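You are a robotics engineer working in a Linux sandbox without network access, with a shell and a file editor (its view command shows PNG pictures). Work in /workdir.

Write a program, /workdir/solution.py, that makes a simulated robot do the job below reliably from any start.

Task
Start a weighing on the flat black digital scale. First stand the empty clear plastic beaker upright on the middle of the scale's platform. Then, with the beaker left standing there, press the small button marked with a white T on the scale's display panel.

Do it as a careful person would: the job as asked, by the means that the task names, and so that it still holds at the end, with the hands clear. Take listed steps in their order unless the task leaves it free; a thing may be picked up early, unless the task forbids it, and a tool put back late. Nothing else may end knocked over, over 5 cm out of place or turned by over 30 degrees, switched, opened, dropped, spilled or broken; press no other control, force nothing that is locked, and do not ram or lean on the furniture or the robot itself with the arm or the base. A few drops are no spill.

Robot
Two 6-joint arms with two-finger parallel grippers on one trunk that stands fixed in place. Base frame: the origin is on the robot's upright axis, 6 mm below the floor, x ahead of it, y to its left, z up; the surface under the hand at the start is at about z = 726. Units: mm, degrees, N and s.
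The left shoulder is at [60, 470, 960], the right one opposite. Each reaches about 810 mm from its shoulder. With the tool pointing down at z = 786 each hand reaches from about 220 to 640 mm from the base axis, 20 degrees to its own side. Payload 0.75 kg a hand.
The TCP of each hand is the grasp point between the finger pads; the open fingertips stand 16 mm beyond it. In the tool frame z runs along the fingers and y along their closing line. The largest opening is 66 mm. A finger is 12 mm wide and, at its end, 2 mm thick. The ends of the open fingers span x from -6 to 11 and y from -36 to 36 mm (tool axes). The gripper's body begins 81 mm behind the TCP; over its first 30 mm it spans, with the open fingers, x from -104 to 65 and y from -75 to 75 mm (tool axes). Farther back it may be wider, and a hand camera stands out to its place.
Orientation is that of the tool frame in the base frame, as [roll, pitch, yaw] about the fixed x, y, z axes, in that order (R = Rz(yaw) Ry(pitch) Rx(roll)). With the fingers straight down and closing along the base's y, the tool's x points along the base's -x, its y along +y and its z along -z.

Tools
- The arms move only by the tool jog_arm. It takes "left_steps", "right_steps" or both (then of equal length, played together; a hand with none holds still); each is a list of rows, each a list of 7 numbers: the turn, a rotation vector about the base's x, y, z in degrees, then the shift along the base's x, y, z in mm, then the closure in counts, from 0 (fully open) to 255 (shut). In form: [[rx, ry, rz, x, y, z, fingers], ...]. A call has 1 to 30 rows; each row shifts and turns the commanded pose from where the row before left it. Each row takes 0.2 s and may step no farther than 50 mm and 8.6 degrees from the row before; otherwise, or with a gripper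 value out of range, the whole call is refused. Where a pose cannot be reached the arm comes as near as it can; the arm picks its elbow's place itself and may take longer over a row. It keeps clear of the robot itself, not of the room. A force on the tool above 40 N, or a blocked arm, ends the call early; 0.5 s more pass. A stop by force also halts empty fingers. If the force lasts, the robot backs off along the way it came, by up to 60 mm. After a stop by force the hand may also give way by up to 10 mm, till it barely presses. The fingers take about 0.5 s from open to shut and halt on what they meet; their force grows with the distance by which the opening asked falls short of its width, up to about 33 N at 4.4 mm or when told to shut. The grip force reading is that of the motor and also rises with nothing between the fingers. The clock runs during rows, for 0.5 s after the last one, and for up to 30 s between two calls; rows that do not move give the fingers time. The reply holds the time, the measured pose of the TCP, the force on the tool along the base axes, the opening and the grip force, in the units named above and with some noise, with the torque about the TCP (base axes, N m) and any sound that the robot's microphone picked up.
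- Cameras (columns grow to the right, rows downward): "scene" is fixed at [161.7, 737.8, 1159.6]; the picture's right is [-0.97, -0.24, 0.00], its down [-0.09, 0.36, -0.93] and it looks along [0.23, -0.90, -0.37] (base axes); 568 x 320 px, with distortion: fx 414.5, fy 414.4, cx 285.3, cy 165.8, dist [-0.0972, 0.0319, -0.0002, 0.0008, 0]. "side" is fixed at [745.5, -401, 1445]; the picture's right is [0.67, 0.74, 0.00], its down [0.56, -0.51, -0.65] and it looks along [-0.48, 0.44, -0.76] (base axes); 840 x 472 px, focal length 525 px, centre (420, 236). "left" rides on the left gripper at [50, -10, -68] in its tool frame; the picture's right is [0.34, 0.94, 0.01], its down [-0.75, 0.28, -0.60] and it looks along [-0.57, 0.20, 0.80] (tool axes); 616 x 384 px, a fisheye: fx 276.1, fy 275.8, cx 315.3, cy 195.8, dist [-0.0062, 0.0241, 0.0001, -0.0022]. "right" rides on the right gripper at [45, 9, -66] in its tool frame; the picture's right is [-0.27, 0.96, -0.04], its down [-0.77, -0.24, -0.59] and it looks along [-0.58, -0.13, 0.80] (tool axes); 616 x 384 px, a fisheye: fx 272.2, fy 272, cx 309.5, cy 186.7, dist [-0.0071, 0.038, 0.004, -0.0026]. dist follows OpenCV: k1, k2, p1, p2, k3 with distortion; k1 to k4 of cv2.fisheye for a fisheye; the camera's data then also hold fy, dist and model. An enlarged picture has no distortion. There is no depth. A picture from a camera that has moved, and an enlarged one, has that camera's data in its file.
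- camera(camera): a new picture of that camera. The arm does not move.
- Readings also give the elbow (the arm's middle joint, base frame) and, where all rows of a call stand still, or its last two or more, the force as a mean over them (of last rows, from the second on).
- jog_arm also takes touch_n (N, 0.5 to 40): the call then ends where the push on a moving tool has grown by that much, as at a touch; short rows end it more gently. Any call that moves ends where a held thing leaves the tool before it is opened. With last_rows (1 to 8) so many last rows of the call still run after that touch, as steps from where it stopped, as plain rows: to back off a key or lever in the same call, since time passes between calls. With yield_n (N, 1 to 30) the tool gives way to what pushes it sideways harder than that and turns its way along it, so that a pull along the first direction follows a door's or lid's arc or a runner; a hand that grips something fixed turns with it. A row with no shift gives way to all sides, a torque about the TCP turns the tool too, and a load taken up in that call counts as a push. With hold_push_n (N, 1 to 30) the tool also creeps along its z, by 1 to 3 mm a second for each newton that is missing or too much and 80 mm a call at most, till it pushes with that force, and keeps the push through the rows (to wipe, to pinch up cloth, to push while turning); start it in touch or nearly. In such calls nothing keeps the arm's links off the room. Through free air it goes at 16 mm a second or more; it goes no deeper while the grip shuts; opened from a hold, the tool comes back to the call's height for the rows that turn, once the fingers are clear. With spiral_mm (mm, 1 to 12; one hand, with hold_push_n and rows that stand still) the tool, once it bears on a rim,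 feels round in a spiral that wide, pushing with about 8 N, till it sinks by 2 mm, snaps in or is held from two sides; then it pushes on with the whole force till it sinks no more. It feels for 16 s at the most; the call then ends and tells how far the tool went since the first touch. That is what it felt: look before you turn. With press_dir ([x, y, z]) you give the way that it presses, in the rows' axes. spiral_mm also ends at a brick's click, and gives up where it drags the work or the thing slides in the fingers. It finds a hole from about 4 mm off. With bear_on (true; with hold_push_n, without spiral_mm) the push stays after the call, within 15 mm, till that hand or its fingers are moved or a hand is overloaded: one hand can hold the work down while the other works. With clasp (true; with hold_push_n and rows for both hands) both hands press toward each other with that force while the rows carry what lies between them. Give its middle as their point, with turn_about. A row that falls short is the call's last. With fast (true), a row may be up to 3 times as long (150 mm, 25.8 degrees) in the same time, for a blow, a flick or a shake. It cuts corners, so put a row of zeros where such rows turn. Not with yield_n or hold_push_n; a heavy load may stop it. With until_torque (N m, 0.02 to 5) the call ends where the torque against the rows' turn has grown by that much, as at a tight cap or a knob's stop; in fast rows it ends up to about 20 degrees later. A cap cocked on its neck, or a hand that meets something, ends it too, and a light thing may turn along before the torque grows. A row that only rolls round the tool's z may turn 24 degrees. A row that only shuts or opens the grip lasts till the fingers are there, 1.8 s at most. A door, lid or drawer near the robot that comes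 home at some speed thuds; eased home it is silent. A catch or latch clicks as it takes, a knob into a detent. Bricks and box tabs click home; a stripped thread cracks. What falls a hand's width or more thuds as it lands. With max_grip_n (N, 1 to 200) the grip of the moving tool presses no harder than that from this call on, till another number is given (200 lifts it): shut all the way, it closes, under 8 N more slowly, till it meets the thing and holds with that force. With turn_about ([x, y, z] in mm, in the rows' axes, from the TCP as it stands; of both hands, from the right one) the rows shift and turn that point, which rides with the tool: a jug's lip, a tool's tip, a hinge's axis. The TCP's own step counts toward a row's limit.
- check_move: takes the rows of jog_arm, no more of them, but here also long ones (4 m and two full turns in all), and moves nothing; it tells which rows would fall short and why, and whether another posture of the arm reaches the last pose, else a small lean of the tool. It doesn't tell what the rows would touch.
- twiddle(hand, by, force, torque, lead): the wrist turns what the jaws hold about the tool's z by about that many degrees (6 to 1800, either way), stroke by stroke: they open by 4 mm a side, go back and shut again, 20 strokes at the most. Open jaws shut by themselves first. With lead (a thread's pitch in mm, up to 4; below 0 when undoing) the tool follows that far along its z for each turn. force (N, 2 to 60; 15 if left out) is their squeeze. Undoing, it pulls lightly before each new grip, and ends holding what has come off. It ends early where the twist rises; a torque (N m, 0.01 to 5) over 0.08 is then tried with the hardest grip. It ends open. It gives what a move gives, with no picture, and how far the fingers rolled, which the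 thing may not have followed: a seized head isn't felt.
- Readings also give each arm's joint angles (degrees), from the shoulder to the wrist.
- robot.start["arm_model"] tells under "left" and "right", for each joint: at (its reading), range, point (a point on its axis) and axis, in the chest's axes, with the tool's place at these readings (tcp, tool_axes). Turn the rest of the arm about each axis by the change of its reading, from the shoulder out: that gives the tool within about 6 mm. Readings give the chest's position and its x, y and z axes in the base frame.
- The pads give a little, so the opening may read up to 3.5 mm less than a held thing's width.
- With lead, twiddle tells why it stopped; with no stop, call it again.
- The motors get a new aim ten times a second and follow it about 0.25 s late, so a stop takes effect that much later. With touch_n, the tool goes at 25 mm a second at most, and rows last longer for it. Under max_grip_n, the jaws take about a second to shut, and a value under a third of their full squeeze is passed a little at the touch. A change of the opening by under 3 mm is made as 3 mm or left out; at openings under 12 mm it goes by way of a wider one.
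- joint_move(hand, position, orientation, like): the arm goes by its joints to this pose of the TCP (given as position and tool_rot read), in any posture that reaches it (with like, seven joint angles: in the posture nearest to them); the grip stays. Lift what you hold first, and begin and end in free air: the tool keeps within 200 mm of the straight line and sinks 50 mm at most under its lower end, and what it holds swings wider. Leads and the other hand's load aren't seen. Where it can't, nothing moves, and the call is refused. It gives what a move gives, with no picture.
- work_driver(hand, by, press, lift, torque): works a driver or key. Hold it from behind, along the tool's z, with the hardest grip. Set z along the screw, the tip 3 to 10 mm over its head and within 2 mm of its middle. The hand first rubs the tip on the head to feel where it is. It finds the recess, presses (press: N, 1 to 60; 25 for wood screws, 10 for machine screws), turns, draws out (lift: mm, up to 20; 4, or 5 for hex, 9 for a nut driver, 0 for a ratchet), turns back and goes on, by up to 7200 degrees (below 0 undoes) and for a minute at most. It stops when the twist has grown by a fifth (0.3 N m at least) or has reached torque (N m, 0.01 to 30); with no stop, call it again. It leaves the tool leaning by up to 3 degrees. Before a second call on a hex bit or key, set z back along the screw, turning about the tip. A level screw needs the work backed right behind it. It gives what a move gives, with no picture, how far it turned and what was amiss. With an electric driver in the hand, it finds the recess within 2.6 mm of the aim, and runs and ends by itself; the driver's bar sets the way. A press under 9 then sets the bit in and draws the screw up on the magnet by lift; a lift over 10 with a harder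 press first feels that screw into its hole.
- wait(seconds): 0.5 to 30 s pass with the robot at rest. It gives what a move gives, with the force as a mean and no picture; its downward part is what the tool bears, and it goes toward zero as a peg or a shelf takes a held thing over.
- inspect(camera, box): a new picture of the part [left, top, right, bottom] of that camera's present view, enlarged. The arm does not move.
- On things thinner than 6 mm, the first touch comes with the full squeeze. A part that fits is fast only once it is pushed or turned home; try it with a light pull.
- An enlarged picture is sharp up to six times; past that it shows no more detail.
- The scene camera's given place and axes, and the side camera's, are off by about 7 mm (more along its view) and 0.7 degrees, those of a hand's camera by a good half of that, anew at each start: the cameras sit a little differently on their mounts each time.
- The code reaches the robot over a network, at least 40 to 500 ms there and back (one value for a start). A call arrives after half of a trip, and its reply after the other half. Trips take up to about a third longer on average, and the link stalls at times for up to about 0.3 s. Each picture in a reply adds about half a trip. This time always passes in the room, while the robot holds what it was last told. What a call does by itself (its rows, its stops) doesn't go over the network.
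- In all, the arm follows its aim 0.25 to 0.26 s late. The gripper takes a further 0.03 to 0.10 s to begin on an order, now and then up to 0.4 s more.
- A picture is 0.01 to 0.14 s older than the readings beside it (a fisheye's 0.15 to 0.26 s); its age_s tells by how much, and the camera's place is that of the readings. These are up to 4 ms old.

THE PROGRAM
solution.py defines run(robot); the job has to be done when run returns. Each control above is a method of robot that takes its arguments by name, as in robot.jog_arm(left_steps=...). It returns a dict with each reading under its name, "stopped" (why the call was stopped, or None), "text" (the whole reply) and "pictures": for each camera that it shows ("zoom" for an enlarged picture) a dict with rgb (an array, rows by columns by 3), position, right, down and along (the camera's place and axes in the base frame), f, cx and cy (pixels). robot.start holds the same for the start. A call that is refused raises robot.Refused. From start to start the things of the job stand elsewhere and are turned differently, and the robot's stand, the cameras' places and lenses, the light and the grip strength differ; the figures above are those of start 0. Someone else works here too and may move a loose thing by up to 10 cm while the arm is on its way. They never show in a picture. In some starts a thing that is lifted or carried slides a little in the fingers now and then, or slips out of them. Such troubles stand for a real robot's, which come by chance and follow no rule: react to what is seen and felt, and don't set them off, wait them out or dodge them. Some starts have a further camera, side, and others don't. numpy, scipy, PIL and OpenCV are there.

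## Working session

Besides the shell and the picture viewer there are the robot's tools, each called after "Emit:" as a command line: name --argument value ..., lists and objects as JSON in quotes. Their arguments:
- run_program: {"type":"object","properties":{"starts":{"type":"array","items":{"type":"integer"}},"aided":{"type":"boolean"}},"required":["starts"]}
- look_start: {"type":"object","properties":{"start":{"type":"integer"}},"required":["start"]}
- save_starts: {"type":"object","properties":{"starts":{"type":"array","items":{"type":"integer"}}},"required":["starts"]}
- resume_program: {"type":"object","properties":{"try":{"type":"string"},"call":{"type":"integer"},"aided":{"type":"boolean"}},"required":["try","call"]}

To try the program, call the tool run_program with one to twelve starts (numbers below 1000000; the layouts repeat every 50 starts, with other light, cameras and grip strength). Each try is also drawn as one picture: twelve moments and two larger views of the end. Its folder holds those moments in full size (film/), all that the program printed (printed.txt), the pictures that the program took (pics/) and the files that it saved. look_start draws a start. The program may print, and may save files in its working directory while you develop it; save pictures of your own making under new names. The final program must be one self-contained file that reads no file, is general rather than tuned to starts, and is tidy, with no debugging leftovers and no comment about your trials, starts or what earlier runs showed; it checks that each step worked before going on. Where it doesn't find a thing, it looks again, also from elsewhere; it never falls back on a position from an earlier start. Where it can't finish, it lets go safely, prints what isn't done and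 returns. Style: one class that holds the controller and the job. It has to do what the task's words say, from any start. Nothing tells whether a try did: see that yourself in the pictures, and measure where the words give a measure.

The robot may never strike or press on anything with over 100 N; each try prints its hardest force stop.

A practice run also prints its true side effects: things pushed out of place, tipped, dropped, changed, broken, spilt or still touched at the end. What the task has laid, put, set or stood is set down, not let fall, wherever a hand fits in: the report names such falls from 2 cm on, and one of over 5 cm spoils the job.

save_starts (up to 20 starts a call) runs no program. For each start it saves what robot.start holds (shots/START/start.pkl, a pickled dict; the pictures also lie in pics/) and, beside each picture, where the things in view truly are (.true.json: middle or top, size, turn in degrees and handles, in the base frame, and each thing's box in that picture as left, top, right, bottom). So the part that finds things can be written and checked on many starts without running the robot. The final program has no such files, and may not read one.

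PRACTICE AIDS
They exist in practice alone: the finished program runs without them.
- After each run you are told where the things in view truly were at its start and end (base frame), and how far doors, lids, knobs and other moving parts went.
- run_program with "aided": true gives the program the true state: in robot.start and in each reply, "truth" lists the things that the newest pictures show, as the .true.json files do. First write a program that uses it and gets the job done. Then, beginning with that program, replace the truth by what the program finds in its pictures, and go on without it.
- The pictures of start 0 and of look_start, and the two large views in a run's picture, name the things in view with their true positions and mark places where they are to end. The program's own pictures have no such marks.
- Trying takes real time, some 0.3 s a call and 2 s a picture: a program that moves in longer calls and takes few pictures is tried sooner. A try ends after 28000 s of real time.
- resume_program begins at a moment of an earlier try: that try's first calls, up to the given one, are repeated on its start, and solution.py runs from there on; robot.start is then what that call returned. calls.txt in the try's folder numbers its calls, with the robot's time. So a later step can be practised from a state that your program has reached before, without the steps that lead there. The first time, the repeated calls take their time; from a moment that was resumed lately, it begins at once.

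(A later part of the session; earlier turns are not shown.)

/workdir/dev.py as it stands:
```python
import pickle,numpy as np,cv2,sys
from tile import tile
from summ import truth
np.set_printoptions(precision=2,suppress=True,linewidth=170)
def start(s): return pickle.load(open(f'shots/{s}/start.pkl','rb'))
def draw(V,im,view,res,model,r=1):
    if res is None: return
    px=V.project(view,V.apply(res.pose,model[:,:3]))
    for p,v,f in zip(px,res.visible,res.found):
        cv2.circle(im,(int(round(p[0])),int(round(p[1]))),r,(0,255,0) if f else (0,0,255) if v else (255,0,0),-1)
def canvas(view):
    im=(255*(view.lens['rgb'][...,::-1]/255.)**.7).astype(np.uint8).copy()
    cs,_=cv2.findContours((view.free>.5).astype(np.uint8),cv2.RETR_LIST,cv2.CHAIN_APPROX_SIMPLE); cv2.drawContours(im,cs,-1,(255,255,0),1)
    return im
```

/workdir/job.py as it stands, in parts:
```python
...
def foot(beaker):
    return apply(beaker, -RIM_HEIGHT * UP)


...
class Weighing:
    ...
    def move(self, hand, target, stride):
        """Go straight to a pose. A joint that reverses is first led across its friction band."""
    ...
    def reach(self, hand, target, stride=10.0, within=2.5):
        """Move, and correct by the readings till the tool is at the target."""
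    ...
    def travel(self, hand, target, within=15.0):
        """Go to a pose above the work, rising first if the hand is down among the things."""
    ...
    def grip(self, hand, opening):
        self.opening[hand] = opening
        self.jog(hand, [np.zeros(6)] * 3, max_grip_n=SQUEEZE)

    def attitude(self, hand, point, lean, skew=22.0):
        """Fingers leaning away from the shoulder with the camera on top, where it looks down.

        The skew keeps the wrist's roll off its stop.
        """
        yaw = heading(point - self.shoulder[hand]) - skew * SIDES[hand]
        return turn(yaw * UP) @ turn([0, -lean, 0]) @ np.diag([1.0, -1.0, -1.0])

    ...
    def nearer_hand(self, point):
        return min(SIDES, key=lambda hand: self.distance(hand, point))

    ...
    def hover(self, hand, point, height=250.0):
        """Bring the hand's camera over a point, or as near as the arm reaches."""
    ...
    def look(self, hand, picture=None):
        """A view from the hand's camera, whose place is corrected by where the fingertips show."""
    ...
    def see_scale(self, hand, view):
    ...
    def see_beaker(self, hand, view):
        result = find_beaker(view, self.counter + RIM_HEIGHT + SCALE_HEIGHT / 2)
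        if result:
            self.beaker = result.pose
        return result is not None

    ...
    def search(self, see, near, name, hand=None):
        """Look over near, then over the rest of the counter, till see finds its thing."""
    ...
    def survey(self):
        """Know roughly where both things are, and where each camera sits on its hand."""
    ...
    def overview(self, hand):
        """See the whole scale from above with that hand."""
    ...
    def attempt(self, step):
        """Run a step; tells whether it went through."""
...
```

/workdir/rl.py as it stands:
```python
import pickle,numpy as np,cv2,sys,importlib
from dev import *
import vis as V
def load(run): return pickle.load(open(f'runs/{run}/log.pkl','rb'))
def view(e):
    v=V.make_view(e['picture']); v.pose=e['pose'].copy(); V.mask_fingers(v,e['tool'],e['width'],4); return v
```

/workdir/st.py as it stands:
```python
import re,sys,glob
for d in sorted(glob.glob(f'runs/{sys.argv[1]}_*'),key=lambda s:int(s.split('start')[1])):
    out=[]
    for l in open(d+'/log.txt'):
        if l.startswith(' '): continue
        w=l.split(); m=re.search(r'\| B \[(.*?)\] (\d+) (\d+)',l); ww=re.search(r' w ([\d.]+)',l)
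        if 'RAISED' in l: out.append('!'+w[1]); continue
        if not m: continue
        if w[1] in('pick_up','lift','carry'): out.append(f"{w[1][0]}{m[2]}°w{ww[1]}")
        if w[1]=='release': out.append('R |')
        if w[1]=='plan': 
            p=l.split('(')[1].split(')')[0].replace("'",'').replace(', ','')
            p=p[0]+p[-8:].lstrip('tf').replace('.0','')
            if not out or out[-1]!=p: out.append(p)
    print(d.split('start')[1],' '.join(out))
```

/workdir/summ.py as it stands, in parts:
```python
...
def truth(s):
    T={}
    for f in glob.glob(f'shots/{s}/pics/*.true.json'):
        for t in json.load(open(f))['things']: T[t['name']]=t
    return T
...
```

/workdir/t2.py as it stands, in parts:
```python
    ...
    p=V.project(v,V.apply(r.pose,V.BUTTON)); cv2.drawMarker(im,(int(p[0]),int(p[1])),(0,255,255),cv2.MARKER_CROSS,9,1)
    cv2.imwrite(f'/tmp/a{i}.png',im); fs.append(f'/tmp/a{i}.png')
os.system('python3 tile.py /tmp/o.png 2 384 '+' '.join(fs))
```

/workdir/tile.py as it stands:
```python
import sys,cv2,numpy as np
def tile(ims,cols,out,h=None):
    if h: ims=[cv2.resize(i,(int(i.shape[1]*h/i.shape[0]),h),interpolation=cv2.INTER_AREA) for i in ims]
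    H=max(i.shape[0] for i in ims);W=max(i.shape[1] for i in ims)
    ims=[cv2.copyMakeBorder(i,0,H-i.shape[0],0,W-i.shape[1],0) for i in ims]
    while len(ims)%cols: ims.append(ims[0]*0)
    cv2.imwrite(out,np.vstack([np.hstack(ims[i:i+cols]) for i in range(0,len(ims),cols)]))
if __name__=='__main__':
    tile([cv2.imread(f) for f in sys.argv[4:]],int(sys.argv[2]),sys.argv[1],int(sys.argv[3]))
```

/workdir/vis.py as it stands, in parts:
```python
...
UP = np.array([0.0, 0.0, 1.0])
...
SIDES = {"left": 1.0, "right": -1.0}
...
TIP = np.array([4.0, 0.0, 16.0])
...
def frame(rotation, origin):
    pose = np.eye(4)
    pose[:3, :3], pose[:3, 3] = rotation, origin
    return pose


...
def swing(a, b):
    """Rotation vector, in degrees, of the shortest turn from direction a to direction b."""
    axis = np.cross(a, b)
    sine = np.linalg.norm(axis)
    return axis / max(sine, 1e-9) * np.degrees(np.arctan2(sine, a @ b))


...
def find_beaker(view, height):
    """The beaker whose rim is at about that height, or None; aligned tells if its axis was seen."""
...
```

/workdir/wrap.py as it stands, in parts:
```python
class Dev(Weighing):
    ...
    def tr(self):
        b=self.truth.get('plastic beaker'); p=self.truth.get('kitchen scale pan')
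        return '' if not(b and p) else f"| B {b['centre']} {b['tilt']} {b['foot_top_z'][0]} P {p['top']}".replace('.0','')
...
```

Emit:
run_program --starts '[27,28,29,30,31,32,33,34,35,36,37,50]' --aided true

```text
start 27: the program ran to its end; ended at 124 s after 81 calls; force stops 0; side effects: none; picture: runs/010_start27/film.png
truly, at the start (base frame, mm): plastic beaker middle [433.0, 188.0, 773.0], turned -58.0 degrees; kitchen scale pan top [496.0, -105.0, 745.0], turned -83.0 degrees; kitchen scale tare button middle [400.0, -172.0, 746.0], slid to -0.0 (shut 0.0, open 2.0); kitchen scale middle [478.0, -107.0, 736.0], turned -83.0 degrees; plaster pack middle [588.0, 302.0, 732.0], turned -78.0 degrees; tablet strip middle [598.0, 304.0, 740.0], turned -78.0 degrees; tube cap middle [683.0, 297.0, 737.0], turned 10.0 degrees; ointment tube middle [676.0, 336.0, 732.0], turned 10.0 degrees; sponge middle [526.0, -461.0, 741.0]; antiseptic bottle middle [608.0, 464.0, 742.0], turned 5.0 degrees; crepe bandage middle [727.0, 349.0, 748.0]
truly, at the end (base frame, mm): plastic beaker middle [496.0, -104.0, 791.0], turned -93.0 degrees; kitchen scale pan top [496.0, -105.0, 745.0], turned -83.0 degrees; kitchen scale tare button middle [400.0, -172.0, 746.0], slid to -0.0 (shut 0.0, open 2.0); sponge middle [526.0, -461.0, 741.0]; tablet strip middle [598.0, 304.0, 740.0], turned -78.0 degrees; plaster pack middle [588.0, 302.0, 732.0], turned -78.0 degrees; antiseptic bottle middle [608.0, 464.0, 742.0], turned 5.0 degrees; bottle cap middle [604.0, 507.0, 742.0], turned 5.0 degrees; short tablet strip middle [624.0, 523.0, 745.0], turned 94.0 degrees; tablet strip middle [567.0, 577.0, 729.0], turned 8.0 degrees; kitchen scale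 middle [478.0, -107.0, 736.0], turned -83.0 degrees; cut tablet strip middle [638.0, 496.0, 732.0], turned -85.0 degrees; ointment tube middle [676.0, 336.0, 732.0], turned 10.0 degrees; first-aid box middle [690.0, 470.0, 764.0], turned -85.0 degrees; tube cap middle [683.0, 297.0, 737.0], turned 10.0 degrees; digital thermometer middle [566.0, -630.0, 731.0], turned -86.0 degrees
truly, parts that move: kitchen scale tare button slides from 0 (shut) to 2 (open) mm: -0 at the start, -0 to 2 on the way, -0 at the end; thermometer button slides from 0 (shut) to 1 (open) mm: -0 at the start, -0 to -0 on the way, -0 at the end
Done: the beaker stands on the scale and the scale is tared.

start 28: the program ran to its end; ended at 130 s after 94 calls; force stops 0; side effects: none; picture: runs/010_start28/film.png
truly, at the start (base frame, mm): plastic beaker middle [472.0, 174.0, 759.0], turned -99.0 degrees; kitchen scale pan top [527.0, -98.0, 731.0], turned -81.0 degrees; kitchen scale tare button middle [433.0, -169.0, 732.0], slid to -0.0 (shut 0.0, open 2.0); kitchen scale middle [510.0, -101.0, 722.0], turned -81.0 degrees; plaster pack middle [614.0, 271.0, 719.0], turned -33.0 degrees; tablet strip middle [620.0, 279.0, 727.0], turned -33.0 degrees; sponge middle [509.0, -445.0, 728.0]; tube cap middle [730.0, 269.0, 724.0], turned 6.0 degrees; ointment tube middle [726.0, 308.0, 719.0], turned 6.0 degrees
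truly, at the end (base frame, mm): plastic beaker middle [530.0, -101.0, 777.0], turned -135.0 degrees; kitchen scale pan top [527.0, -98.0, 731.0], turned -81.0 degrees; kitchen scale tare button middle [433.0, -169.0, 732.0], slid to -0.0 (shut 0.0, open 2.0); sponge middle [509.0, -445.0, 728.0]; tablet strip middle [620.0, 279.0, 727.0], turned -33.0 degrees; plaster pack middle [614.0, 271.0, 719.0], turned -33.0 degrees; kitchen scale middle [510.0, -101.0, 722.0], turned -81.0 degrees; digital thermometer middle [541.0, -646.0, 718.0], turned -90.0 degrees; thermometer button middle [594.0, -647.0, 723.0], slid to -0.0 (shut 0.0, open 1.0)
truly, parts that move: kitchen scale tare button slides from 0 (shut) to 2 (open) mm: -0 at the start, -0 to 2 on the way, -0 at the end; thermometer button slides from 0 (shut) to 1 (open) mm: -0 at the start, -0 to -0 on the way, -0 at the end
Setback: stopped in row 1 (left hand): the held thing left the tool; the commanded pose is now the measured one
Setback: the beaker is not between the fingers
Setback: stopped in row 7 (left hand): the held thing left the tool; the commanded pose is now the measured one
Setback: the beaker is not between the fingers
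Setback: the beaker has been moved
Done: the beaker stands on the scale and the scale is tared.

start 29: the program ran to its end; ended at 151 s after 87 calls; force stops 0; side effects: none; picture: runs/010_start29/film.png
truly, at the start (base frame, mm): plastic beaker middle [443.0, 195.0, 768.0], turned -111.0 degrees; kitchen scale pan top [485.0, -110.0, 740.0], turned -91.0 degrees; kitchen scale tare button middle [380.0, -163.0, 741.0], slid to -0.0 (shut 0.0, open 2.0); kitchen scale middle [467.0, -110.0, 731.0], turned -91.0 degrees; tablet strip middle [587.0, 278.0, 736.0], turned -120.0 degrees; plaster pack middle [579.0, 284.0, 728.0], turned -120.0 degrees; tube cap middle [706.0, 250.0, 733.0], turned 3.0 degrees; ointment tube middle [704.0, 290.0, 728.0], turned 3.0 degrees; sponge middle [478.0, -443.0, 737.0]; crepe bandage middle [756.0, 297.0, 744.0]; medicine spoon middle [700.0, 371.0, 729.0], turned -91.0 degrees
truly, at the end (base frame, mm): plastic beaker middle [486.0, -111.0, 786.0], turned -145.0 degrees; kitchen scale pan top [485.0, -110.0, 740.0], turned -91.0 degrees; kitchen scale tare button middle [380.0, -163.0, 741.0], slid to -0.0 (shut 0.0, open 2.0); sponge middle [478.0, -443.0, 737.0]; plaster pack middle [579.0, 284.0, 728.0], turned -120.0 degrees; tablet strip middle [587.0, 278.0, 736.0], turned -120.0 degrees; kitchen scale middle [467.0, -110.0, 731.0], turned -91.0 degrees; tablet strip middle [624.0, 543.0, 725.0], turned 1.0 degrees; digital thermometer middle [479.0, -656.0, 727.0], turned -93.0 degrees; thermometer button middle [532.0, -659.0, 732.0], slid to -0.0 (shut 0.0, open 1.0); medicine spoon middle [700.0, 371.0, 729.0], turned -91.0 degrees; ointment tube middle [704.0, 290.0, 728.0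], turned 3.0 degrees; first-aid box middle [733.0, 422.0, 759.0], turned -92.0 degrees; tube cap middle [706.0, 250.0, 733.0], turned 3.0 degrees; first-aid box lid middle [702.0, -525.0, 727.0], turned -39.0 degrees; empty foil wrapper middle [735.0, 391.0, 732.0], its own corners [[703.0, 398.0, 731.0], [710.0, 368.0, 732.0], [767.0, 383.0, 731.0], [759.0, 413.0, 731.0]], 100% lying open
truly, parts that move: kitchen scale tare button slides from 0 (shut) to 2 (open) mm: -0 at the start, -0 to 2 on the way, -0 at the end; thermometer button slides from 0 (shut) to 1 (open) mm: -0 at the start, -0 to -0 on the way, -0 at the end
Setback: the beaker has been moved
Done: the beaker stands on the scale and the scale is tared.

start 30: the program ran to its end; ended at 155 s after 81 calls; force stops 0; side effects: none; picture: runs/010_start30/film.png
truly, at the start (base frame, mm): plastic beaker middle [453.0, 236.0, 765.0], turned -28.0 degrees; kitchen scale pan top [551.0, -54.0, 736.0], turned -103.0 degrees; kitchen scale tare button middle [438.0, -85.0, 738.0], slid to -0.0 (shut 0.0, open 2.0); kitchen scale middle [533.0, -50.0, 727.0], turned -103.0 degrees; tablet strip middle [609.0, 364.0, 732.0], turned -133.0 degrees; plaster pack middle [602.0, 372.0, 724.0], turned -133.0 degrees
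truly, at the end (base frame, mm): plastic beaker middle [552.0, -58.0, 783.0], turned -76.0 degrees; kitchen scale pan top [551.0, -54.0, 736.0], turned -103.0 degrees; kitchen scale tare button middle [438.0, -85.0, 738.0], slid to -0.0 (shut 0.0, open 2.0); sponge middle [541.0, -441.0, 733.0]; tablet strip middle [609.0, 364.0, 732.0], turned -133.0 degrees; plaster pack middle [602.0, 372.0, 724.0], turned -133.0 degrees; short tablet strip middle [638.0, 573.0, 737.0], turned 96.0 degrees; ointment tube middle [697.0, 388.0, 724.0], turned 12.0 degrees; digital thermometer middle [623.0, -581.0, 723.0], turned -84.0 degrees; tube cap middle [706.0, 350.0, 729.0], turned 12.0 degrees; tablet strip middle [579.0, 626.0, 721.0], turned 10.0 degrees; first-aid box middle [706.0, 523.0, 755.0], turned -83.0 degrees; thermometer button middle [676.0, -575.0, 728.0], slid to -0.0 (shut 0.0, open 1.0); kitchen scale middle [533.0, -50.0, 727.0], turned -103.0 degrees; crepe bandage middle [748.0, 404.0, 740.0]
truly, parts that move: kitchen scale tare button slides from 0 (shut) to 2 (open) mm: -0 at the start, -0 to 2 on the way, -0 at the end; thermometer button slides from 0 (shut) to 1 (open) mm: -0 at the start, -0 to -0 on the way, -0 at the end
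Done: the beaker stands on the scale and the scale is tared.

start 31: the program ran to its end; ended at 120 s after 80 calls; force stops 0; side effects: none; picture: runs/010_start31/film.png
truly, at the start (base frame, mm): plastic beaker middle [500.0, 242.0, 775.0], turned -10.0 degrees; kitchen scale pan top [547.0, -47.0, 747.0], turned -86.0 degrees; kitchen scale tare button middle [447.0, -108.0, 748.0], slid to -0.0 (shut 0.0, open 2.0); kitchen scale middle [529.0, -48.0, 738.0], turned -86.0 degrees; plaster pack middle [624.0, 357.0, 734.0], turned -32.0 degrees; tablet strip middle [630.0, 366.0, 743.0], turned -32.0 degrees
truly, at the end (base frame, mm): plastic beaker middle [548.0, -45.0, 793.0], turned -60.0 degrees; kitchen scale pan top [547.0, -47.0, 747.0], turned -86.0 degrees; kitchen scale tare button middle [447.0, -108.0, 748.0], slid to -0.0 (shut 0.0, open 2.0); sponge middle [591.0, -469.0, 743.0]; tablet strip middle [630.0, 366.0, 743.0], turned -32.0 degrees; plaster pack middle [624.0, 357.0, 734.0], turned -32.0 degrees; digital thermometer middle [575.0, -578.0, 734.0], turned -88.0 degrees; thermometer button middle [628.0, -576.0, 739.0], slid to -0.0 (shut 0.0, open 1.0); ointment tube middle [731.0, 382.0, 735.0], turned 8.0 degrees; tube cap middle [737.0, 343.0, 740.0], turned 8.0 degrees; short tablet strip middle [688.0, 571.0, 748.0], turned 91.0 degrees
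truly, parts that move: kitchen scale tare button slides from 0 (shut) to 2 (open) mm: -0 at the start, -0 to 2 on the way, -0 at the end; thermometer button slides from 0 (shut) to 1 (open) mm: -0 at the start, -0 to -0 on the way, -0 at the end
Done: the beaker stands on the scale and the scale is tared.

start 32: the program ran to its end; ended at 113 s after 74 calls; force stops 0; side effects: none; picture: runs/010_start32/film.png
truly, at the start (base frame, mm): plastic beaker middle [475.0, -25.0, 774.0], turned 84.0 degrees; kitchen scale pan top [524.0, -158.0, 746.0], turned -79.0 degrees; kitchen scale tare button middle [433.0, -232.0, 747.0], slid to -0.0 (shut 0.0, open 2.0); kitchen scale middle [507.0, -162.0, 737.0], turned -79.0 degrees; sponge middle [480.0, -548.0, 742.0]; plaster pack middle [655.0, 244.0, 734.0], turned -73.0 degrees; tablet strip middle [666.0, 247.0, 742.0], turned -72.0 degrees
truly, at the end (base frame, mm): plastic beaker middle [529.0, -157.0, 792.0], turned 81.0 degrees; kitchen scale pan top [524.0, -158.0, 746.0], turned -79.0 degrees; kitchen scale tare button middle [433.0, -232.0, 747.0], slid to -0.0 (shut 0.0, open 2.0); sponge middle [480.0, -548.0, 742.0]; kitchen scale middle [507.0, -162.0, 737.0], turned -79.0 degrees; tablet strip middle [666.0, 247.0, 742.0], turned -72.0 degrees; plaster pack middle [655.0, 244.0, 734.0], turned -73.0 degrees; tablet strip middle [668.0, 498.0, 731.0], turned 1.0 degrees; short tablet strip middle [717.0, 437.0, 747.0], turned 87.0 degrees; digital thermometer middle [518.0, -700.0, 733.0], turned -93.0 degrees
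truly, parts that move: kitchen scale tare button slides from 0 (shut) to 2 (open) mm: -0 at the start, -0 to 2 on the way, -0 at the end
Setback: the beaker does not show in the fingers
Setback: the beaker does not show in the fingers
Setback: the beaker has been moved
Done: the beaker stands on the scale and the scale is tared.

start 33: the program ran to its end; ended at 140 s after 94 calls; force stops 0; side effects: none; picture: runs/010_start33/film.png
truly, at the start (base frame, mm): plastic beaker middle [447.0, 145.0, 763.0], turned -159.0 degrees; kitchen scale pan top [498.0, -98.0, 735.0], turned -102.0 degrees; kitchen scale tare button middle [384.0, -129.0, 736.0], slid to -0.0 (shut 0.0, open 2.0); kitchen scale middle [480.0, -94.0, 726.0], turned -102.0 degrees; plaster pack middle [582.0, 276.0, 723.0], turned -65.0 degrees; tablet strip middle [592.0, 280.0, 731.0], turned -65.0 degrees
truly, at the end (base frame, mm): plastic beaker middle [502.0, -98.0, 781.0], turned 156.0 degrees; kitchen scale pan top [498.0, -98.0, 735.0], turned -102.0 degrees; kitchen scale tare button middle [384.0, -129.0, 736.0], slid to -0.0 (shut 0.0, open 2.0); sponge middle [536.0, -456.0, 731.0]; tablet strip middle [592.0, 280.0, 731.0], turned -65.0 degrees; plaster pack middle [582.0, 276.0, 723.0], turned -65.0 degrees; bottle cap middle [607.0, 493.0, 733.0], turned 4.0 degrees; short tablet strip middle [627.0, 509.0, 736.0], turned 94.0 degrees; tablet strip middle [571.0, 563.0, 720.0], turned 8.0 degrees; kitchen scale middle [480.0, -94.0, 726.0], turned -102.0 degrees; first-aid box middle [693.0, 455.0, 754.0], turned -86.0 degrees; ointment tube middle [678.0, 321.0, 723.0], turned 10.0 degrees; tube cap middle [685.0, 282.0, 728.0], turned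 10.0 degrees; tape spool middle [629.0, 590.0, 730.0], turned -86.0 degrees; digital thermometer middle [563.0, -644.0, 722.0], turned -86.0 degrees; crepe bandage middle [729.0, 334.0, 739.0]
truly, parts that move: kitchen scale tare button slides from 0 (shut) to 2 (open) mm: -0 at the start, -0 to 2 on the way, -0 at the end; thermometer button slides from 0 (shut) to 1 (open) mm: -0 at the start, -0 to -0 on the way, -0 at the end
Setback: stopped in row 3 (right hand): the held thing left the tool; the commanded pose is now the measured one
Setback: the beaker is not between the fingers
Setback: the beaker has been moved
Done: the beaker stands on the scale and the scale is tared.

start 34: the program ran to its end; ended at 82 s after 49 calls; force stops 0; side effects: none; picture: runs/010_start34/film.png
truly, at the start (base frame, mm): plastic beaker middle [404.0, 55.0, 762.0], turned 172.0 degrees; kitchen scale pan top [469.0, -91.0, 734.0], turned -79.0 degrees; kitchen scale tare button middle [377.0, -165.0, 735.0], slid to -0.0 (shut 0.0, open 2.0); kitchen scale middle [451.0, -95.0, 725.0], turned -79.0 degrees; sponge middle [449.0, -452.0, 730.0]; tablet strip middle [569.0, 325.0, 729.0], turned -130.0 degrees; plaster pack middle [561.0, 333.0, 721.0], turned -131.0 degrees
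truly, at the end (base frame, mm): plastic beaker middle [469.0, -90.0, 780.0], turned 161.0 degrees; kitchen scale pan top [469.0, -91.0, 734.0], turned -79.0 degrees; kitchen scale tare button middle [377.0, -165.0, 735.0], slid to -0.0 (shut 0.0, open 2.0); sponge middle [449.0, -452.0, 730.0]; tablet strip middle [569.0, 325.0, 729.0], turned -130.0 degrees; plaster pack middle [561.0, 333.0, 721.0], turned -131.0 degrees; antiseptic bottle middle [578.0, 474.0, 731.0], turned 4.0 degrees; bottle cap middle [575.0, 517.0, 731.0], turned 4.0 degrees; short tablet strip middle [595.0, 532.0, 734.0], turned 93.0 degrees; cut tablet strip middle [609.0, 505.0, 721.0], turned -86.0 degrees; tablet strip middle [539.0, 587.0, 718.0], turned 8.0 degrees; ointment tube middle [645.0, 344.0, 721.0], turned 10.0 degrees; first-aid box middle [660.0, 479.0, 753.0], turned -86.0 degrees; tube cap middle [652.0, 306.0, 726.0], turned 10.0 degrees; digital thermometer middle [524.0, -620.0, 720.0], turned -86.0 degrees; kitchen scale middle [451.0, -95.0, 725.0], turned -79.0 degrees
truly, parts that move: kitchen scale tare button slides from 0 (shut) to 2 (open) mm: -0 at the start, -0 to 2 on the way, -0 at the end; thermometer button slides from 0 (shut) to 1 (open) mm: -0 at the start, -0 to -0 on the way, -0 at the end
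Done: the beaker stands on the scale and the scale is tared.

start 35: the program ran to its end; ended at 78 s after 51 calls; force stops 0; side effects: none; picture: runs/010_start35/film.png
truly, at the start (base frame, mm): plastic beaker middle [439.0, 185.0, 757.0], turned -97.0 degrees; kitchen scale pan top [475.0, -80.0, 729.0], turned -106.0 degrees; kitchen scale tare button middle [360.0, -105.0, 730.0], slid to -0.0 (shut 0.0, open 2.0); kitchen scale middle [458.0, -75.0, 720.0], turned -106.0 degrees; tablet strip middle [581.0, 293.0, 724.0], turned -124.0 degrees; plaster pack middle [573.0, 300.0, 716.0], turned -124.0 degrees
truly, at the end (base frame, mm): plastic beaker middle [476.0, -84.0, 775.0], turned -117.0 degrees; kitchen scale pan top [475.0, -80.0, 729.0], turned -106.0 degrees; kitchen scale tare button middle [360.0, -105.0, 730.0], slid to -0.0 (shut 0.0, open 2.0); sponge middle [493.0, -535.0, 725.0]; plaster pack middle [573.0, 300.0, 716.0], turned -124.0 degrees; tablet strip middle [581.0, 293.0, 724.0], turned -124.0 degrees; antiseptic bottle middle [603.0, 467.0, 726.0], turned 2.0 degrees; medicine spoon middle [656.0, 416.0, 717.0], turned -86.0 degrees; ointment tube middle [666.0, 336.0, 717.0], turned 8.0 degrees; vitamin strip middle [663.0, 455.0, 717.0], turned -87.0 degrees; first-aid box middle [685.0, 469.0, 748.0], turned -88.0 degrees; tube cap middle [671.0, 297.0, 722.0], turned 8.0 degrees; digital thermometer middle [515.0, -625.0, 716.0], turned -88.0 degrees; empty foil wrapper middle [689.0, 439.0, 720.0], its own corners [[656.0, 444.0, 720.0], [666.0, 415.0, 720.0], [721.0, 433.0, 719.0], [711.0, 463.0, 719.0]], 100% lying open; thermometer button middle [568.0, -623.0, 721.0], slid to -0.0 (shut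 0.0, open 1.0); kitchen scale middle [458.0, -75.0, 720.0], turned -106.0 degrees
truly, parts that move: kitchen scale tare button slides from 0 (shut) to 2 (open) mm: -0 at the start, -0 to 1.9 on the way, -0 at the end; thermometer button slides from 0 (shut) to 1 (open) mm: -0 at the start, -0 to -0 on the way, -0 at the end
Done: the beaker stands on the scale and the scale is tared.

start 36: the program ran to its end; ended at 87 s after 53 calls; force stops 0; side effects: none; picture: runs/010_start36/film.png
truly, at the start (base frame, mm): plastic beaker middle [392.0, 146.0, 768.0], turned 128.0 degrees; kitchen scale pan top [461.0, -24.0, 740.0], turned -97.0 degrees; kitchen scale tare button middle [351.0, -66.0, 741.0], slid to -0.0 (shut 0.0, open 2.0); kitchen scale middle [443.0, -22.0, 731.0], turned -97.0 degrees; plaster pack middle [548.0, 365.0, 728.0], turned -74.0 degrees; tablet strip middle [558.0, 368.0, 736.0], turned -74.0 degrees; tube cap middle [631.0, 374.0, 733.0], turned 13.0 degrees; ointment tube middle [622.0, 412.0, 728.0], turned 13.0 degrees; crepe bandage middle [673.0, 428.0, 744.0]; sponge middle [469.0, -431.0, 736.0]
truly, at the end (base frame, mm): plastic beaker middle [460.0, -27.0, 786.0], turned 111.0 degrees; kitchen scale pan top [461.0, -24.0, 740.0], turned -97.0 degrees; kitchen scale tare button middle [351.0, -66.0, 741.0], slid to -0.0 (shut 0.0, open 2.0); sponge middle [469.0, -431.0, 736.0]; plaster pack middle [548.0, 365.0, 728.0], turned -74.0 degrees; tube cap middle [631.0, 374.0, 733.0], turned 13.0 degrees; digital thermometer middle [553.0, -558.0, 727.0], turned -83.0 degrees; first-aid box middle [630.0, 547.0, 759.0], turned -83.0 degrees; crepe bandage middle [673.0, 428.0, 744.0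]; thermometer button middle [606.0, -551.0, 732.0], slid to -0.0 (shut 0.0, open 1.0); tablet strip middle [503.0, 649.0, 725.0], turned 11.0 degrees; first-aid box lid middle [731.0, -410.0, 727.0], turned -70.0 degrees
truly, parts that move: kitchen scale tare button slides from 0 (shut) to 2 (open) mm: -0 at the start, -0 to 2 on the way, -0 at the end; thermometer button slides from 0 (shut) to 1 (open) mm: -0 at the start, -0 to -0 on the way, -0 at the end
Done: the beaker stands on the scale and the scale is tared.

start 37: the program ran to its end; ended at 72 s after 44 calls; force stops 0; side effects: none; picture: runs/010_start37/film.png
truly, at the start (base frame, mm): plastic beaker middle [381.0, 52.0, 758.0], turned 90.0 degrees; kitchen scale pan top [467.0, -90.0, 730.0], turned -71.0 degrees; kitchen scale tare button middle [387.0, -177.0, 731.0], slid to -0.0 (shut 0.0, open 2.0); kitchen scale middle [450.0, -96.0, 721.0], turned -71.0 degrees; tablet strip middle [560.0, 330.0, 725.0], turned -107.0 degrees; plaster pack middle [550.0, 334.0, 717.0], turned -108.0 degrees; tube cap middle [658.0, 280.0, 723.0], turned 7.0 degrees; ointment tube middle [654.0, 319.0, 718.0], turned 7.0 degrees; sponge middle [458.0, -440.0, 726.0]; crepe bandage middle [705.0, 329.0, 733.0]
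truly, at the end (base frame, mm): plastic beaker middle [466.0, -89.0, 776.0], turned 73.0 degrees; kitchen scale pan top [467.0, -90.0, 730.0], turned -71.0 degrees; kitchen scale tare button middle [387.0, -177.0, 731.0], slid to -0.0 (shut 0.0, open 2.0); sponge middle [458.0, -440.0, 726.0]; tablet strip middle [560.0, 330.0, 725.0], turned -107.0 degrees; plaster pack middle [550.0, 334.0, 717.0], turned -108.0 degrees; short tablet strip middle [612.0, 509.0, 731.0], turned 91.0 degrees; tablet strip middle [559.0, 566.0, 714.0], turned 5.0 degrees; ointment tube middle [654.0, 319.0, 718.0], turned 7.0 degrees; first-aid box middle [675.0, 452.0, 749.0], turned -89.0 degrees; tube cap middle [658.0, 280.0, 723.0], turned 7.0 degrees; kitchen scale middle [450.0, -96.0, 721.0], turned -71.0 degrees; digital thermometer middle [487.0, -639.0, 717.0], turned -89.0 degrees; thermometer button middle [540.0, -638.0, 722.0], slid to -0.0 (shut 0.0, open 1.0); tape spool middle [618.0, 590.0, 725.0], turned -89.0 degrees; crepe bandage middle [705.0, 329.0, 733.0]
truly, parts that move: kitchen scale tare button slides from 0 (shut) to 2 (open) mm: -0 at the start, -0 to 2 on the way, -0 at the end; thermometer button slides from 0 (shut) to 1 (open) mm: -0 at the start, -0 to -0 on the way, -0 at the end
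Done: the beaker stands on the scale and the scale is tared.

start 50: the program ran to its end; ended at 515 s after 284 calls; force stops 0; side effects: beaker tipped; picture: runs/010_start50/film.png
truly, at the start (base frame, mm): plastic beaker middle [471.0, 189.0, 772.0], turned -151.0 degrees; kitchen scale pan top [502.0, -124.0, 744.0], turned -95.0 degrees; kitchen scale tare button middle [394.0, -170.0, 745.0], slid to -0.0 (shut 0.0, open 2.0); kitchen scale middle [484.0, -122.0, 735.0], turned -95.0 degrees; sponge middle [474.0, -496.0, 741.0]
truly, at the end (base frame, mm): plastic beaker middle [415.0, 47.0, 757.0], turned 173.0 degrees; kitchen scale pan top [502.0, -124.0, 744.0], turned -95.0 degrees; kitchen scale tare button middle [394.0, -170.0, 745.0], slid to -0.0 (shut 0.0, open 2.0); sponge middle [474.0, -496.0, 741.0]; kitchen scale middle [484.0, -122.0, 735.0], turned -95.0 degrees; plaster pack middle [643.0, 264.0, 732.0], turned -122.0 degrees; tablet strip middle [652.0, 257.0, 740.0], turned -122.0 degrees; digital thermometer middle [454.0, -675.0, 731.0], turned -97.0 degrees; antiseptic bottle middle [708.0, 391.0, 742.0], turned -6.0 degrees; bottle cap middle [713.0, 433.0, 742.0], turned -6.0 degrees; tablet strip middle [690.0, 510.0, 729.0], turned -3.0 degrees; first-aid box lid middle [671.0, -575.0, 731.0], turned -74.0 degrees; short tablet strip middle [735.0, 445.0, 745.0], turned 83.0 degrees; cut tablet strip middle [743.0, 416.0, 732.0], turned -96.0 degrees
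truly, parts that move: kitchen scale tare button slides from 0 (shut) to 2 (open) mm: -0 at the start, -0 to -0 on the way, -0 at the end; thermometer button slides from 0 (shut) to 1 (open) mm: -0 at the start, -0 to -0 on the way, -0 at the end
Setback: stopped in row 6 (left hand): the held thing left the tool; the commanded pose is now the measured one
Setback: the beaker is not between the fingers
Setback: the beaker was not where it had been seen
Setback: the beaker was not where it had been seen
Setback: the beaker was not where it had been seen
Setback: the standing beaker is nowhere to be seen
Setback: the standing beaker is nowhere to be seen
Setback: the beaker was not where it had been seen
Setback: the beaker was not where it had been seen
Not done: the beaker is not seen standing on the platform's middle, so no weighing is started.
```

```bash
cd /workdir && python3 st.py 010; f(){ sed -E 's/ P \[.*//; s/\] \[[^F]*F.*\|/] |/; s/; the commanded.*\|/ |/; s/ lev \[\[.*\]\]//' | cut -c1-150; }; for s in 28 33 50 32; do echo == $s; grep -B5 -m2 -E '(carry|see_load) RAISED' runs/010_start$s/log.txt | f; done
```

```text
27 l5False p2°w6.8 c4°w6.3 c1°w6.2 c1°w6.2 c1°w6.2 R | r35True p1°w5.8 c3°w5.5 c1°w5.4 c1°w5.4 c2°w5.4 R |
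28 l5False p2°w7.4 c16°w7.8 !carry R | l5False p2°w7.1 c2°w7.1 !carry R | r35True !pick_up r35True p2°w7.1 c2°w7.1 c0°w7.1 c1°w7.1 c1°w7.1 R |
29 l5False !pick_up l5False p2°w6.6 c5°w5.9 c1°w5.8 c0°w5.8 c1°w5.8 R | r35True p2°w6.1 c2°w5.9 c1°w5.9 c1°w5.9 c1°w5.8 R |
30 l5False p3°w6.2 c5°w5.8 c2°w5.8 c2°w5.6 c2°w5.6 R | r35True p1°w6.2 c2°w6.1 c2°w6.0 c2°w5.8 c3°w5.6 R |
31 l5False p3°w5.9 c3°w5.9 c0°w5.9 c2°w5.7 c2°w5.7 c2°w5.7 R | r35True p1°w6.6 c2°w6.2 c1°w6.2 c1°w6.2 c1°w6.2 R |
32 r35True p1°w5.8 c19°w7.7 c18°w3.4 !see_load c18°w3.4 !see_load R | r35True !pick_up r35True p1°w5.8 c3°w5.2 c1°w5.2 c1°w5.2 c1°w5.0 R |
33 l5False p4°w6.8 c21°w7.9 c9°w3.8 c5°w3.2 c1°w3.2 R | r35True p1°w5.9 !carry R | r35True !pick_up r35True p1°w5.9 c2°w5.8 c3°w5.2 c3°w5.2 c1°w5.2 R |
34 r35True p1°w6.1 c1°w6.1 c1°w6.1 c1°w6.1 c1°w6.1 R |
35 l35True p1°w6.8 c1°w6.8 c1°w6.8 c2°w6.8 c2°w6.8 c2°w6.8 R |
36 l35True p3°w6.5 c3°w6.5 c10°w3.1 c0°w3.1 c0°w3.1 c1°w3.1 R |
37 r35True p2°w6.9 c2°w6.6 c0°w6.4 c1°w6.4 c1°w6.4 R |
50 l5False p1°w6.3 c1°w6.0 !carry R | l5False !pick_up r35True !pick_up r35True !pick_up r35True !search !pick_up r35True !search !pick_up r35True !pick_up r35True !pick_up
== 28
23.4 pick_up  foot [469. 163. 711.] tilt [-0. -0.] inhand [  7.2 -29.3  -3.5] w 7.4 21.8 | B [471, 176, 761] 2 713
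    . l [444.6 148.8 831.8] | B [467, 149, 765] 16 708
24.6 carry  foot [471.7 160.1 747.8] tilt [-0.4 -0.1] inhand [  7.2 -29.3  -3.5] w 7.8 0.1 | B [467, 149, 765] 16 708
    look 7 left 1.00
24.6 see_load  foot [470.  158.9 749.6] tilt [-3.5 -0.7] inhand [  4.5 -29.   -7.5] w 7.8 0.1 | B [463, 143, 763] 9 710
26.7 carry RAISED stopped in row 1 (left hand): the held thing left the tool | B [453, 145, 759] 0 713
--
48.3 pick_up  foot [449.3 134.9 712.5] tilt [ 0. -0.] inhand [  6.8 -28.3  -4.3] w 7.1 22.0 | B [453, 147, 760] 2 713
    . l [425.1 123.7 832.6] | B [455, 145, 797] 2 749
49.5 carry  foot [451.8 133.9 749.2] tilt [-0.1 -0.1] inhand [  6.8 -28.3  -4.3] w 7.1 21.7 | B [455, 145, 797] 2 749
    look 14 left 1.00
49.5 see_load  foot [453.5 134.9 750.9] tilt [-1.2 -2.2] inhand [  5.1 -28.1  -7.5] w 7.1 21.7 | B [455, 145, 797] 2 749
52.6 carry RAISED stopped in row 7 (left hand): the held thing left the tool | B [408, 69, 759] 0 713
== 33
    . r [318.1  42.4 809.2] | B [348, 43, 763] 0 717
    . r [317.5  41.5 803.6] | B [348, 43, 763] 0 717
    look 13 right 0.96
63.1 grip  | B [348, 43, 764] 1 717
63.1 pick_up  foot [348.1  39.7 718. ] tilt [ 0. -0.] inhand [ 3.8 30.7 -3.1] w 5.9 19.4 | B [348, 43, 764] 1 717
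65.2 carry RAISED stopped in row 3 (right hand): the held thing left the tool | B [321, 62, 765] 4 716
== 50
25.5 pick_up  foot [470.7 185.1 725. ] tilt [ 0. -0.] inhand [  4.6 -30.9  -2.6] w 6.3 22.1 | B [470, 189, 773] 1 726
    . l [443.2 169.3 842.5] | B [470, 186, 805] 1 758
26.7 carry  foot [470.1 184.7 756.6] tilt [0.3 0.2] inhand [  4.6 -30.9  -2.6] w 6.0 22.0 | B [470, 186, 805] 1 758
    look 7 left 0.97
26.7 see_load  foot [467.9 184.1 757.4] tilt [0.1 0.3] inhand [  4.3 -29.1  -3.9] w 6.0 22.0 | B [470, 186, 805] 1 758
29.5 carry RAISED stopped in row 6 (left hand): the held thing left the tool | B [415, 47, 757] 86 711
== 32
34.2 see_load  foot [459.6  -4.8 759.5] tilt [13.  13.8] inhand [-0.8 32.6  8.4] w 7.7 0.3 | B [484, -17, 809] 9 755
    . r [432.4   2.4 859.7] | B [475, 0, 825] 18 769
    . r [430.6   2.2 860.1] | B [473, -1, 825] 18 769
37.2 carry  foot [462.9  -3.3 771.4] tilt [0.9 0.3] inhand [-0.8 32.6  8.4] w 3.4 22.0 | B [473, -1, 825] 18 769
    look 8 right 0.97
37.2 see_load RAISED the beaker does not show in the fingers | B [473, -1, 825] 18 769
    . r [443.8 -18.4 857.9] | B [486, -23, 823] 18 767
39.0 carry  foot [474.9 -25.1 768.9] tilt [0.9 0.9] inhand [-0.8 32.6  8.4] w 3.4 21.4 | B [486, -23, 823] 18 767
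    look 9 right 0.97
39.0 see_load RAISED the beaker does not show in the fingers | B [486, -23, 823] 18 767
```

```bash
cd /workdir && cat > t3.py <<'E'
from rl import *
import os
fs=[]
L=load('010_start32')
for i in (8,):
    e=L[i]; v=view(e); im=canvas(v); cv2.imwrite(f'/tmp/b{i}.png',im); fs.append(f'/tmp/b{i}.png')
L=load('010_start50'); print(len(L))
for i,e in enumerate(L):
    if i<8: continue
    v=view(e); r=V.find_beaker(v,e['counter']+100)
    if r: print(i,e['tag'],e['hand'],r.pose[:3,3],round(r.match,2),round(r.seen,2),r.aligned,V.swing(V.UP,r.pose[:3,2]))
    if (r and len(fs)<6) or i in (8,9):
        im=canvas(v); draw(V,im,v,r,V.RIM); cv2.putText(im,str(i),(5,20),0,.7,(0,255,255),2); cv2.imwrite(f'/tmp/a{i}.png',im); fs.append(f'/tmp/a{i}.png')
os.system('python3 tile.py /tmp/o.png 2 384 '+' '.join(fs))
E
python3 t3.py; grep -n . runs/010_start50/calls.txt | sed -n 18,28p | cut -c1-110
```

```text
113
23 search right [431.26  -7.97 781.97] 0.86 0.86 False [ 5.29  4.44 -0.  ]
37 search right [433.28 -16.97 789.21] 0.92 0.92 False [ 4.14  5.08 -0.  ]
50 search right [433.85 -15.92 787.83] 0.89 0.89 False [ 4.4   5.07 -0.  ]
99 search right [432.81 -20.37 787.98] 0.83 0.83 False [ 3.86  4.85 -0.  ]
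112 search right [435.81 -11.82 785.98] 0.83 0.83 False [ 4.91  3.78 -0.  ]
18:18 32.9 s jog_arm
19:19 35.0 s jog_arm
20:20 35.0 s camera
21:21 37.9 s jog_arm
22:22 38.0 s camera
23:23 40.4 s jog_arm
24:24 40.5 s camera
25:25 43.2 s jog_arm
26:26 43.3 s camera
27:27 46.3 s jog_arm
28:28 46.4 s camera
```

View /tmp/o.png

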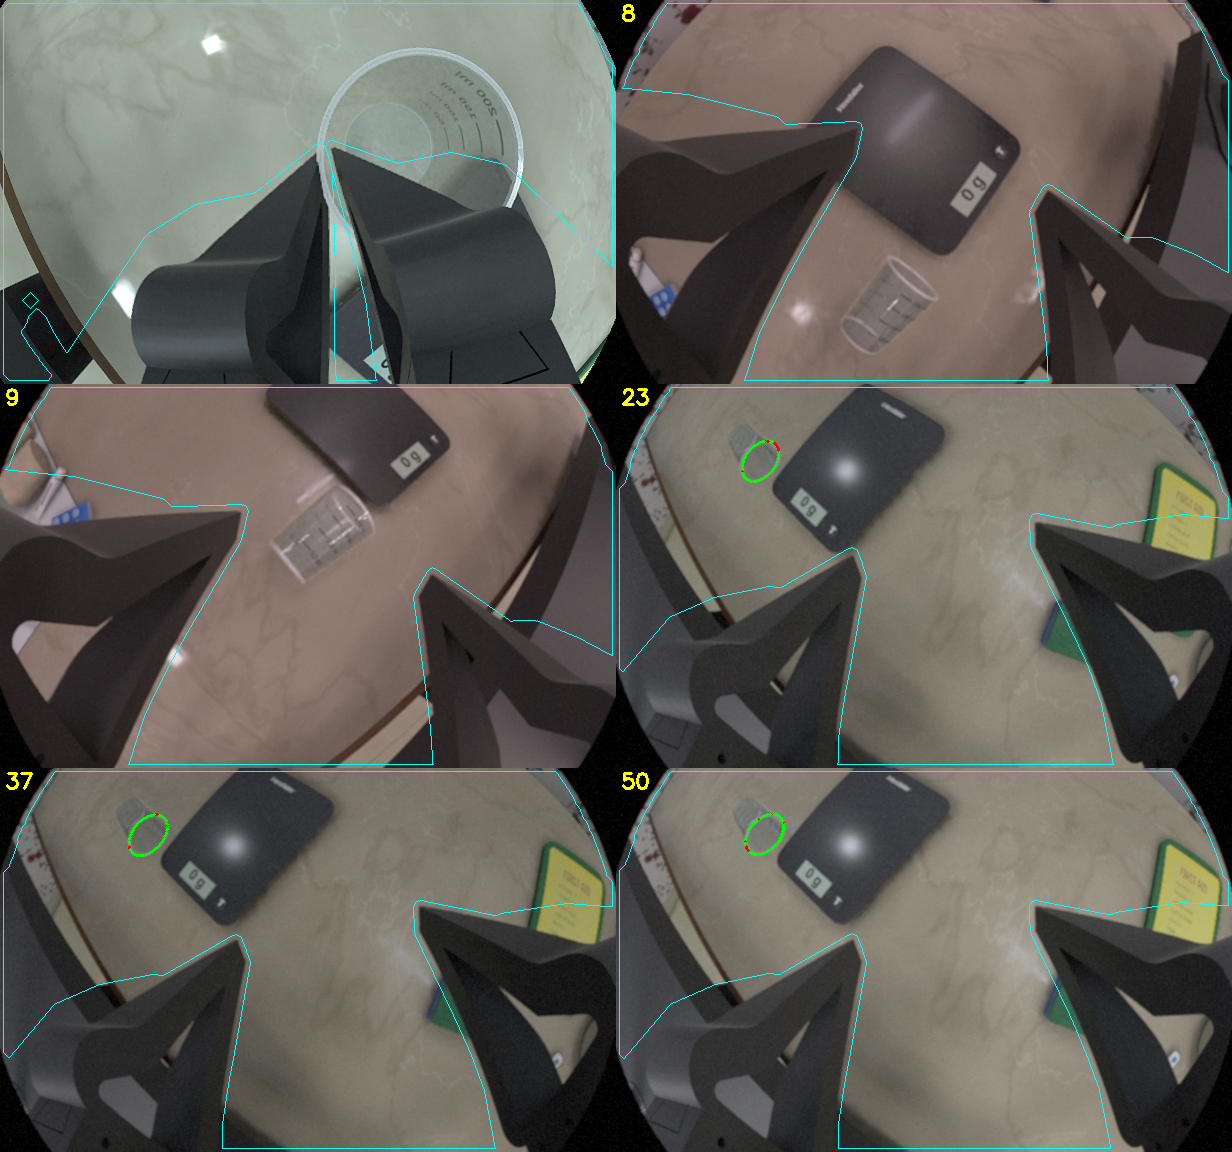

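```bash
cd /workdir && python3 - <<'E'
from rl import *
L=load('010_start50'); print(L[9]['truth']['plastic beaker'])
E
cat > knock.py <<'E'


def knock(j, psi=None):
    for hand in SIDES:
        view = j.look(hand, j.robot.start["pictures"].get(hand)); j.see_scale(hand, view)
        if j.beaker is None: j.see_beaker(hand, view)
    j.survey()
    c=j.truth['plastic beaker']['centre']
    hand=j.nearer_hand(foot(j.beaker)); j.overview(hand)
    j.search(j.see_beaker, foot(j.beaker), 'b', hand)
    if psi is None: psi=(j.robot.start['pictures']['left']['f']*1000*137.5)%360
    d=np.array([np.cos(np.radians(psi)),np.sin(np.radians(psi)),0]); print('push toward',round(psi))
    rim=j.beaker[:3,3].copy(); R=j.attitude(hand,rim,32)
    P=lambda p: frame(R,p-R@TIP)
    j.travel(hand,P(rim+60*UP),5); j.grip(hand,0.0)
    j.reach(hand,P(rim-14*UP)); j.move(hand,P(rim-20*UP+50*d),6); j.move(hand,P(rim-45*UP+85*d),6); j.move(hand,P(rim+60*UP+130*d),20)
    j.robot.wait(seconds=3)
    return hand,rim+70*d
E
cat > e4.py <<'E'


def run(robot):
    import pickle
    j=Dev(robot)
    try:
        hand,p=knock(j)
        j.tag='lying'
        for h,q,z in ((hand,p,250),(hand,p+[-60,50,0],250),(hand,p,140),('right' if hand=='left' else 'left',p,250)):
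            j.attempt(lambda: j.hover(h,q,z)); j.look(h); print(j.tr())
    finally: pickle.dump(j.log,open('log.pkl','wb'))
E
cat vis.py job.py wrap.py knock.py e4.py > solution.py
```

```text
{'name': 'plastic beaker', 'centre': [415.0, 47.0, 757.0], 'size': [68.0, 66.0, 92.0], 'yaw': 173.0, 'tilt': 86, 'foot_top_z': [711.0, 804.0]}
```

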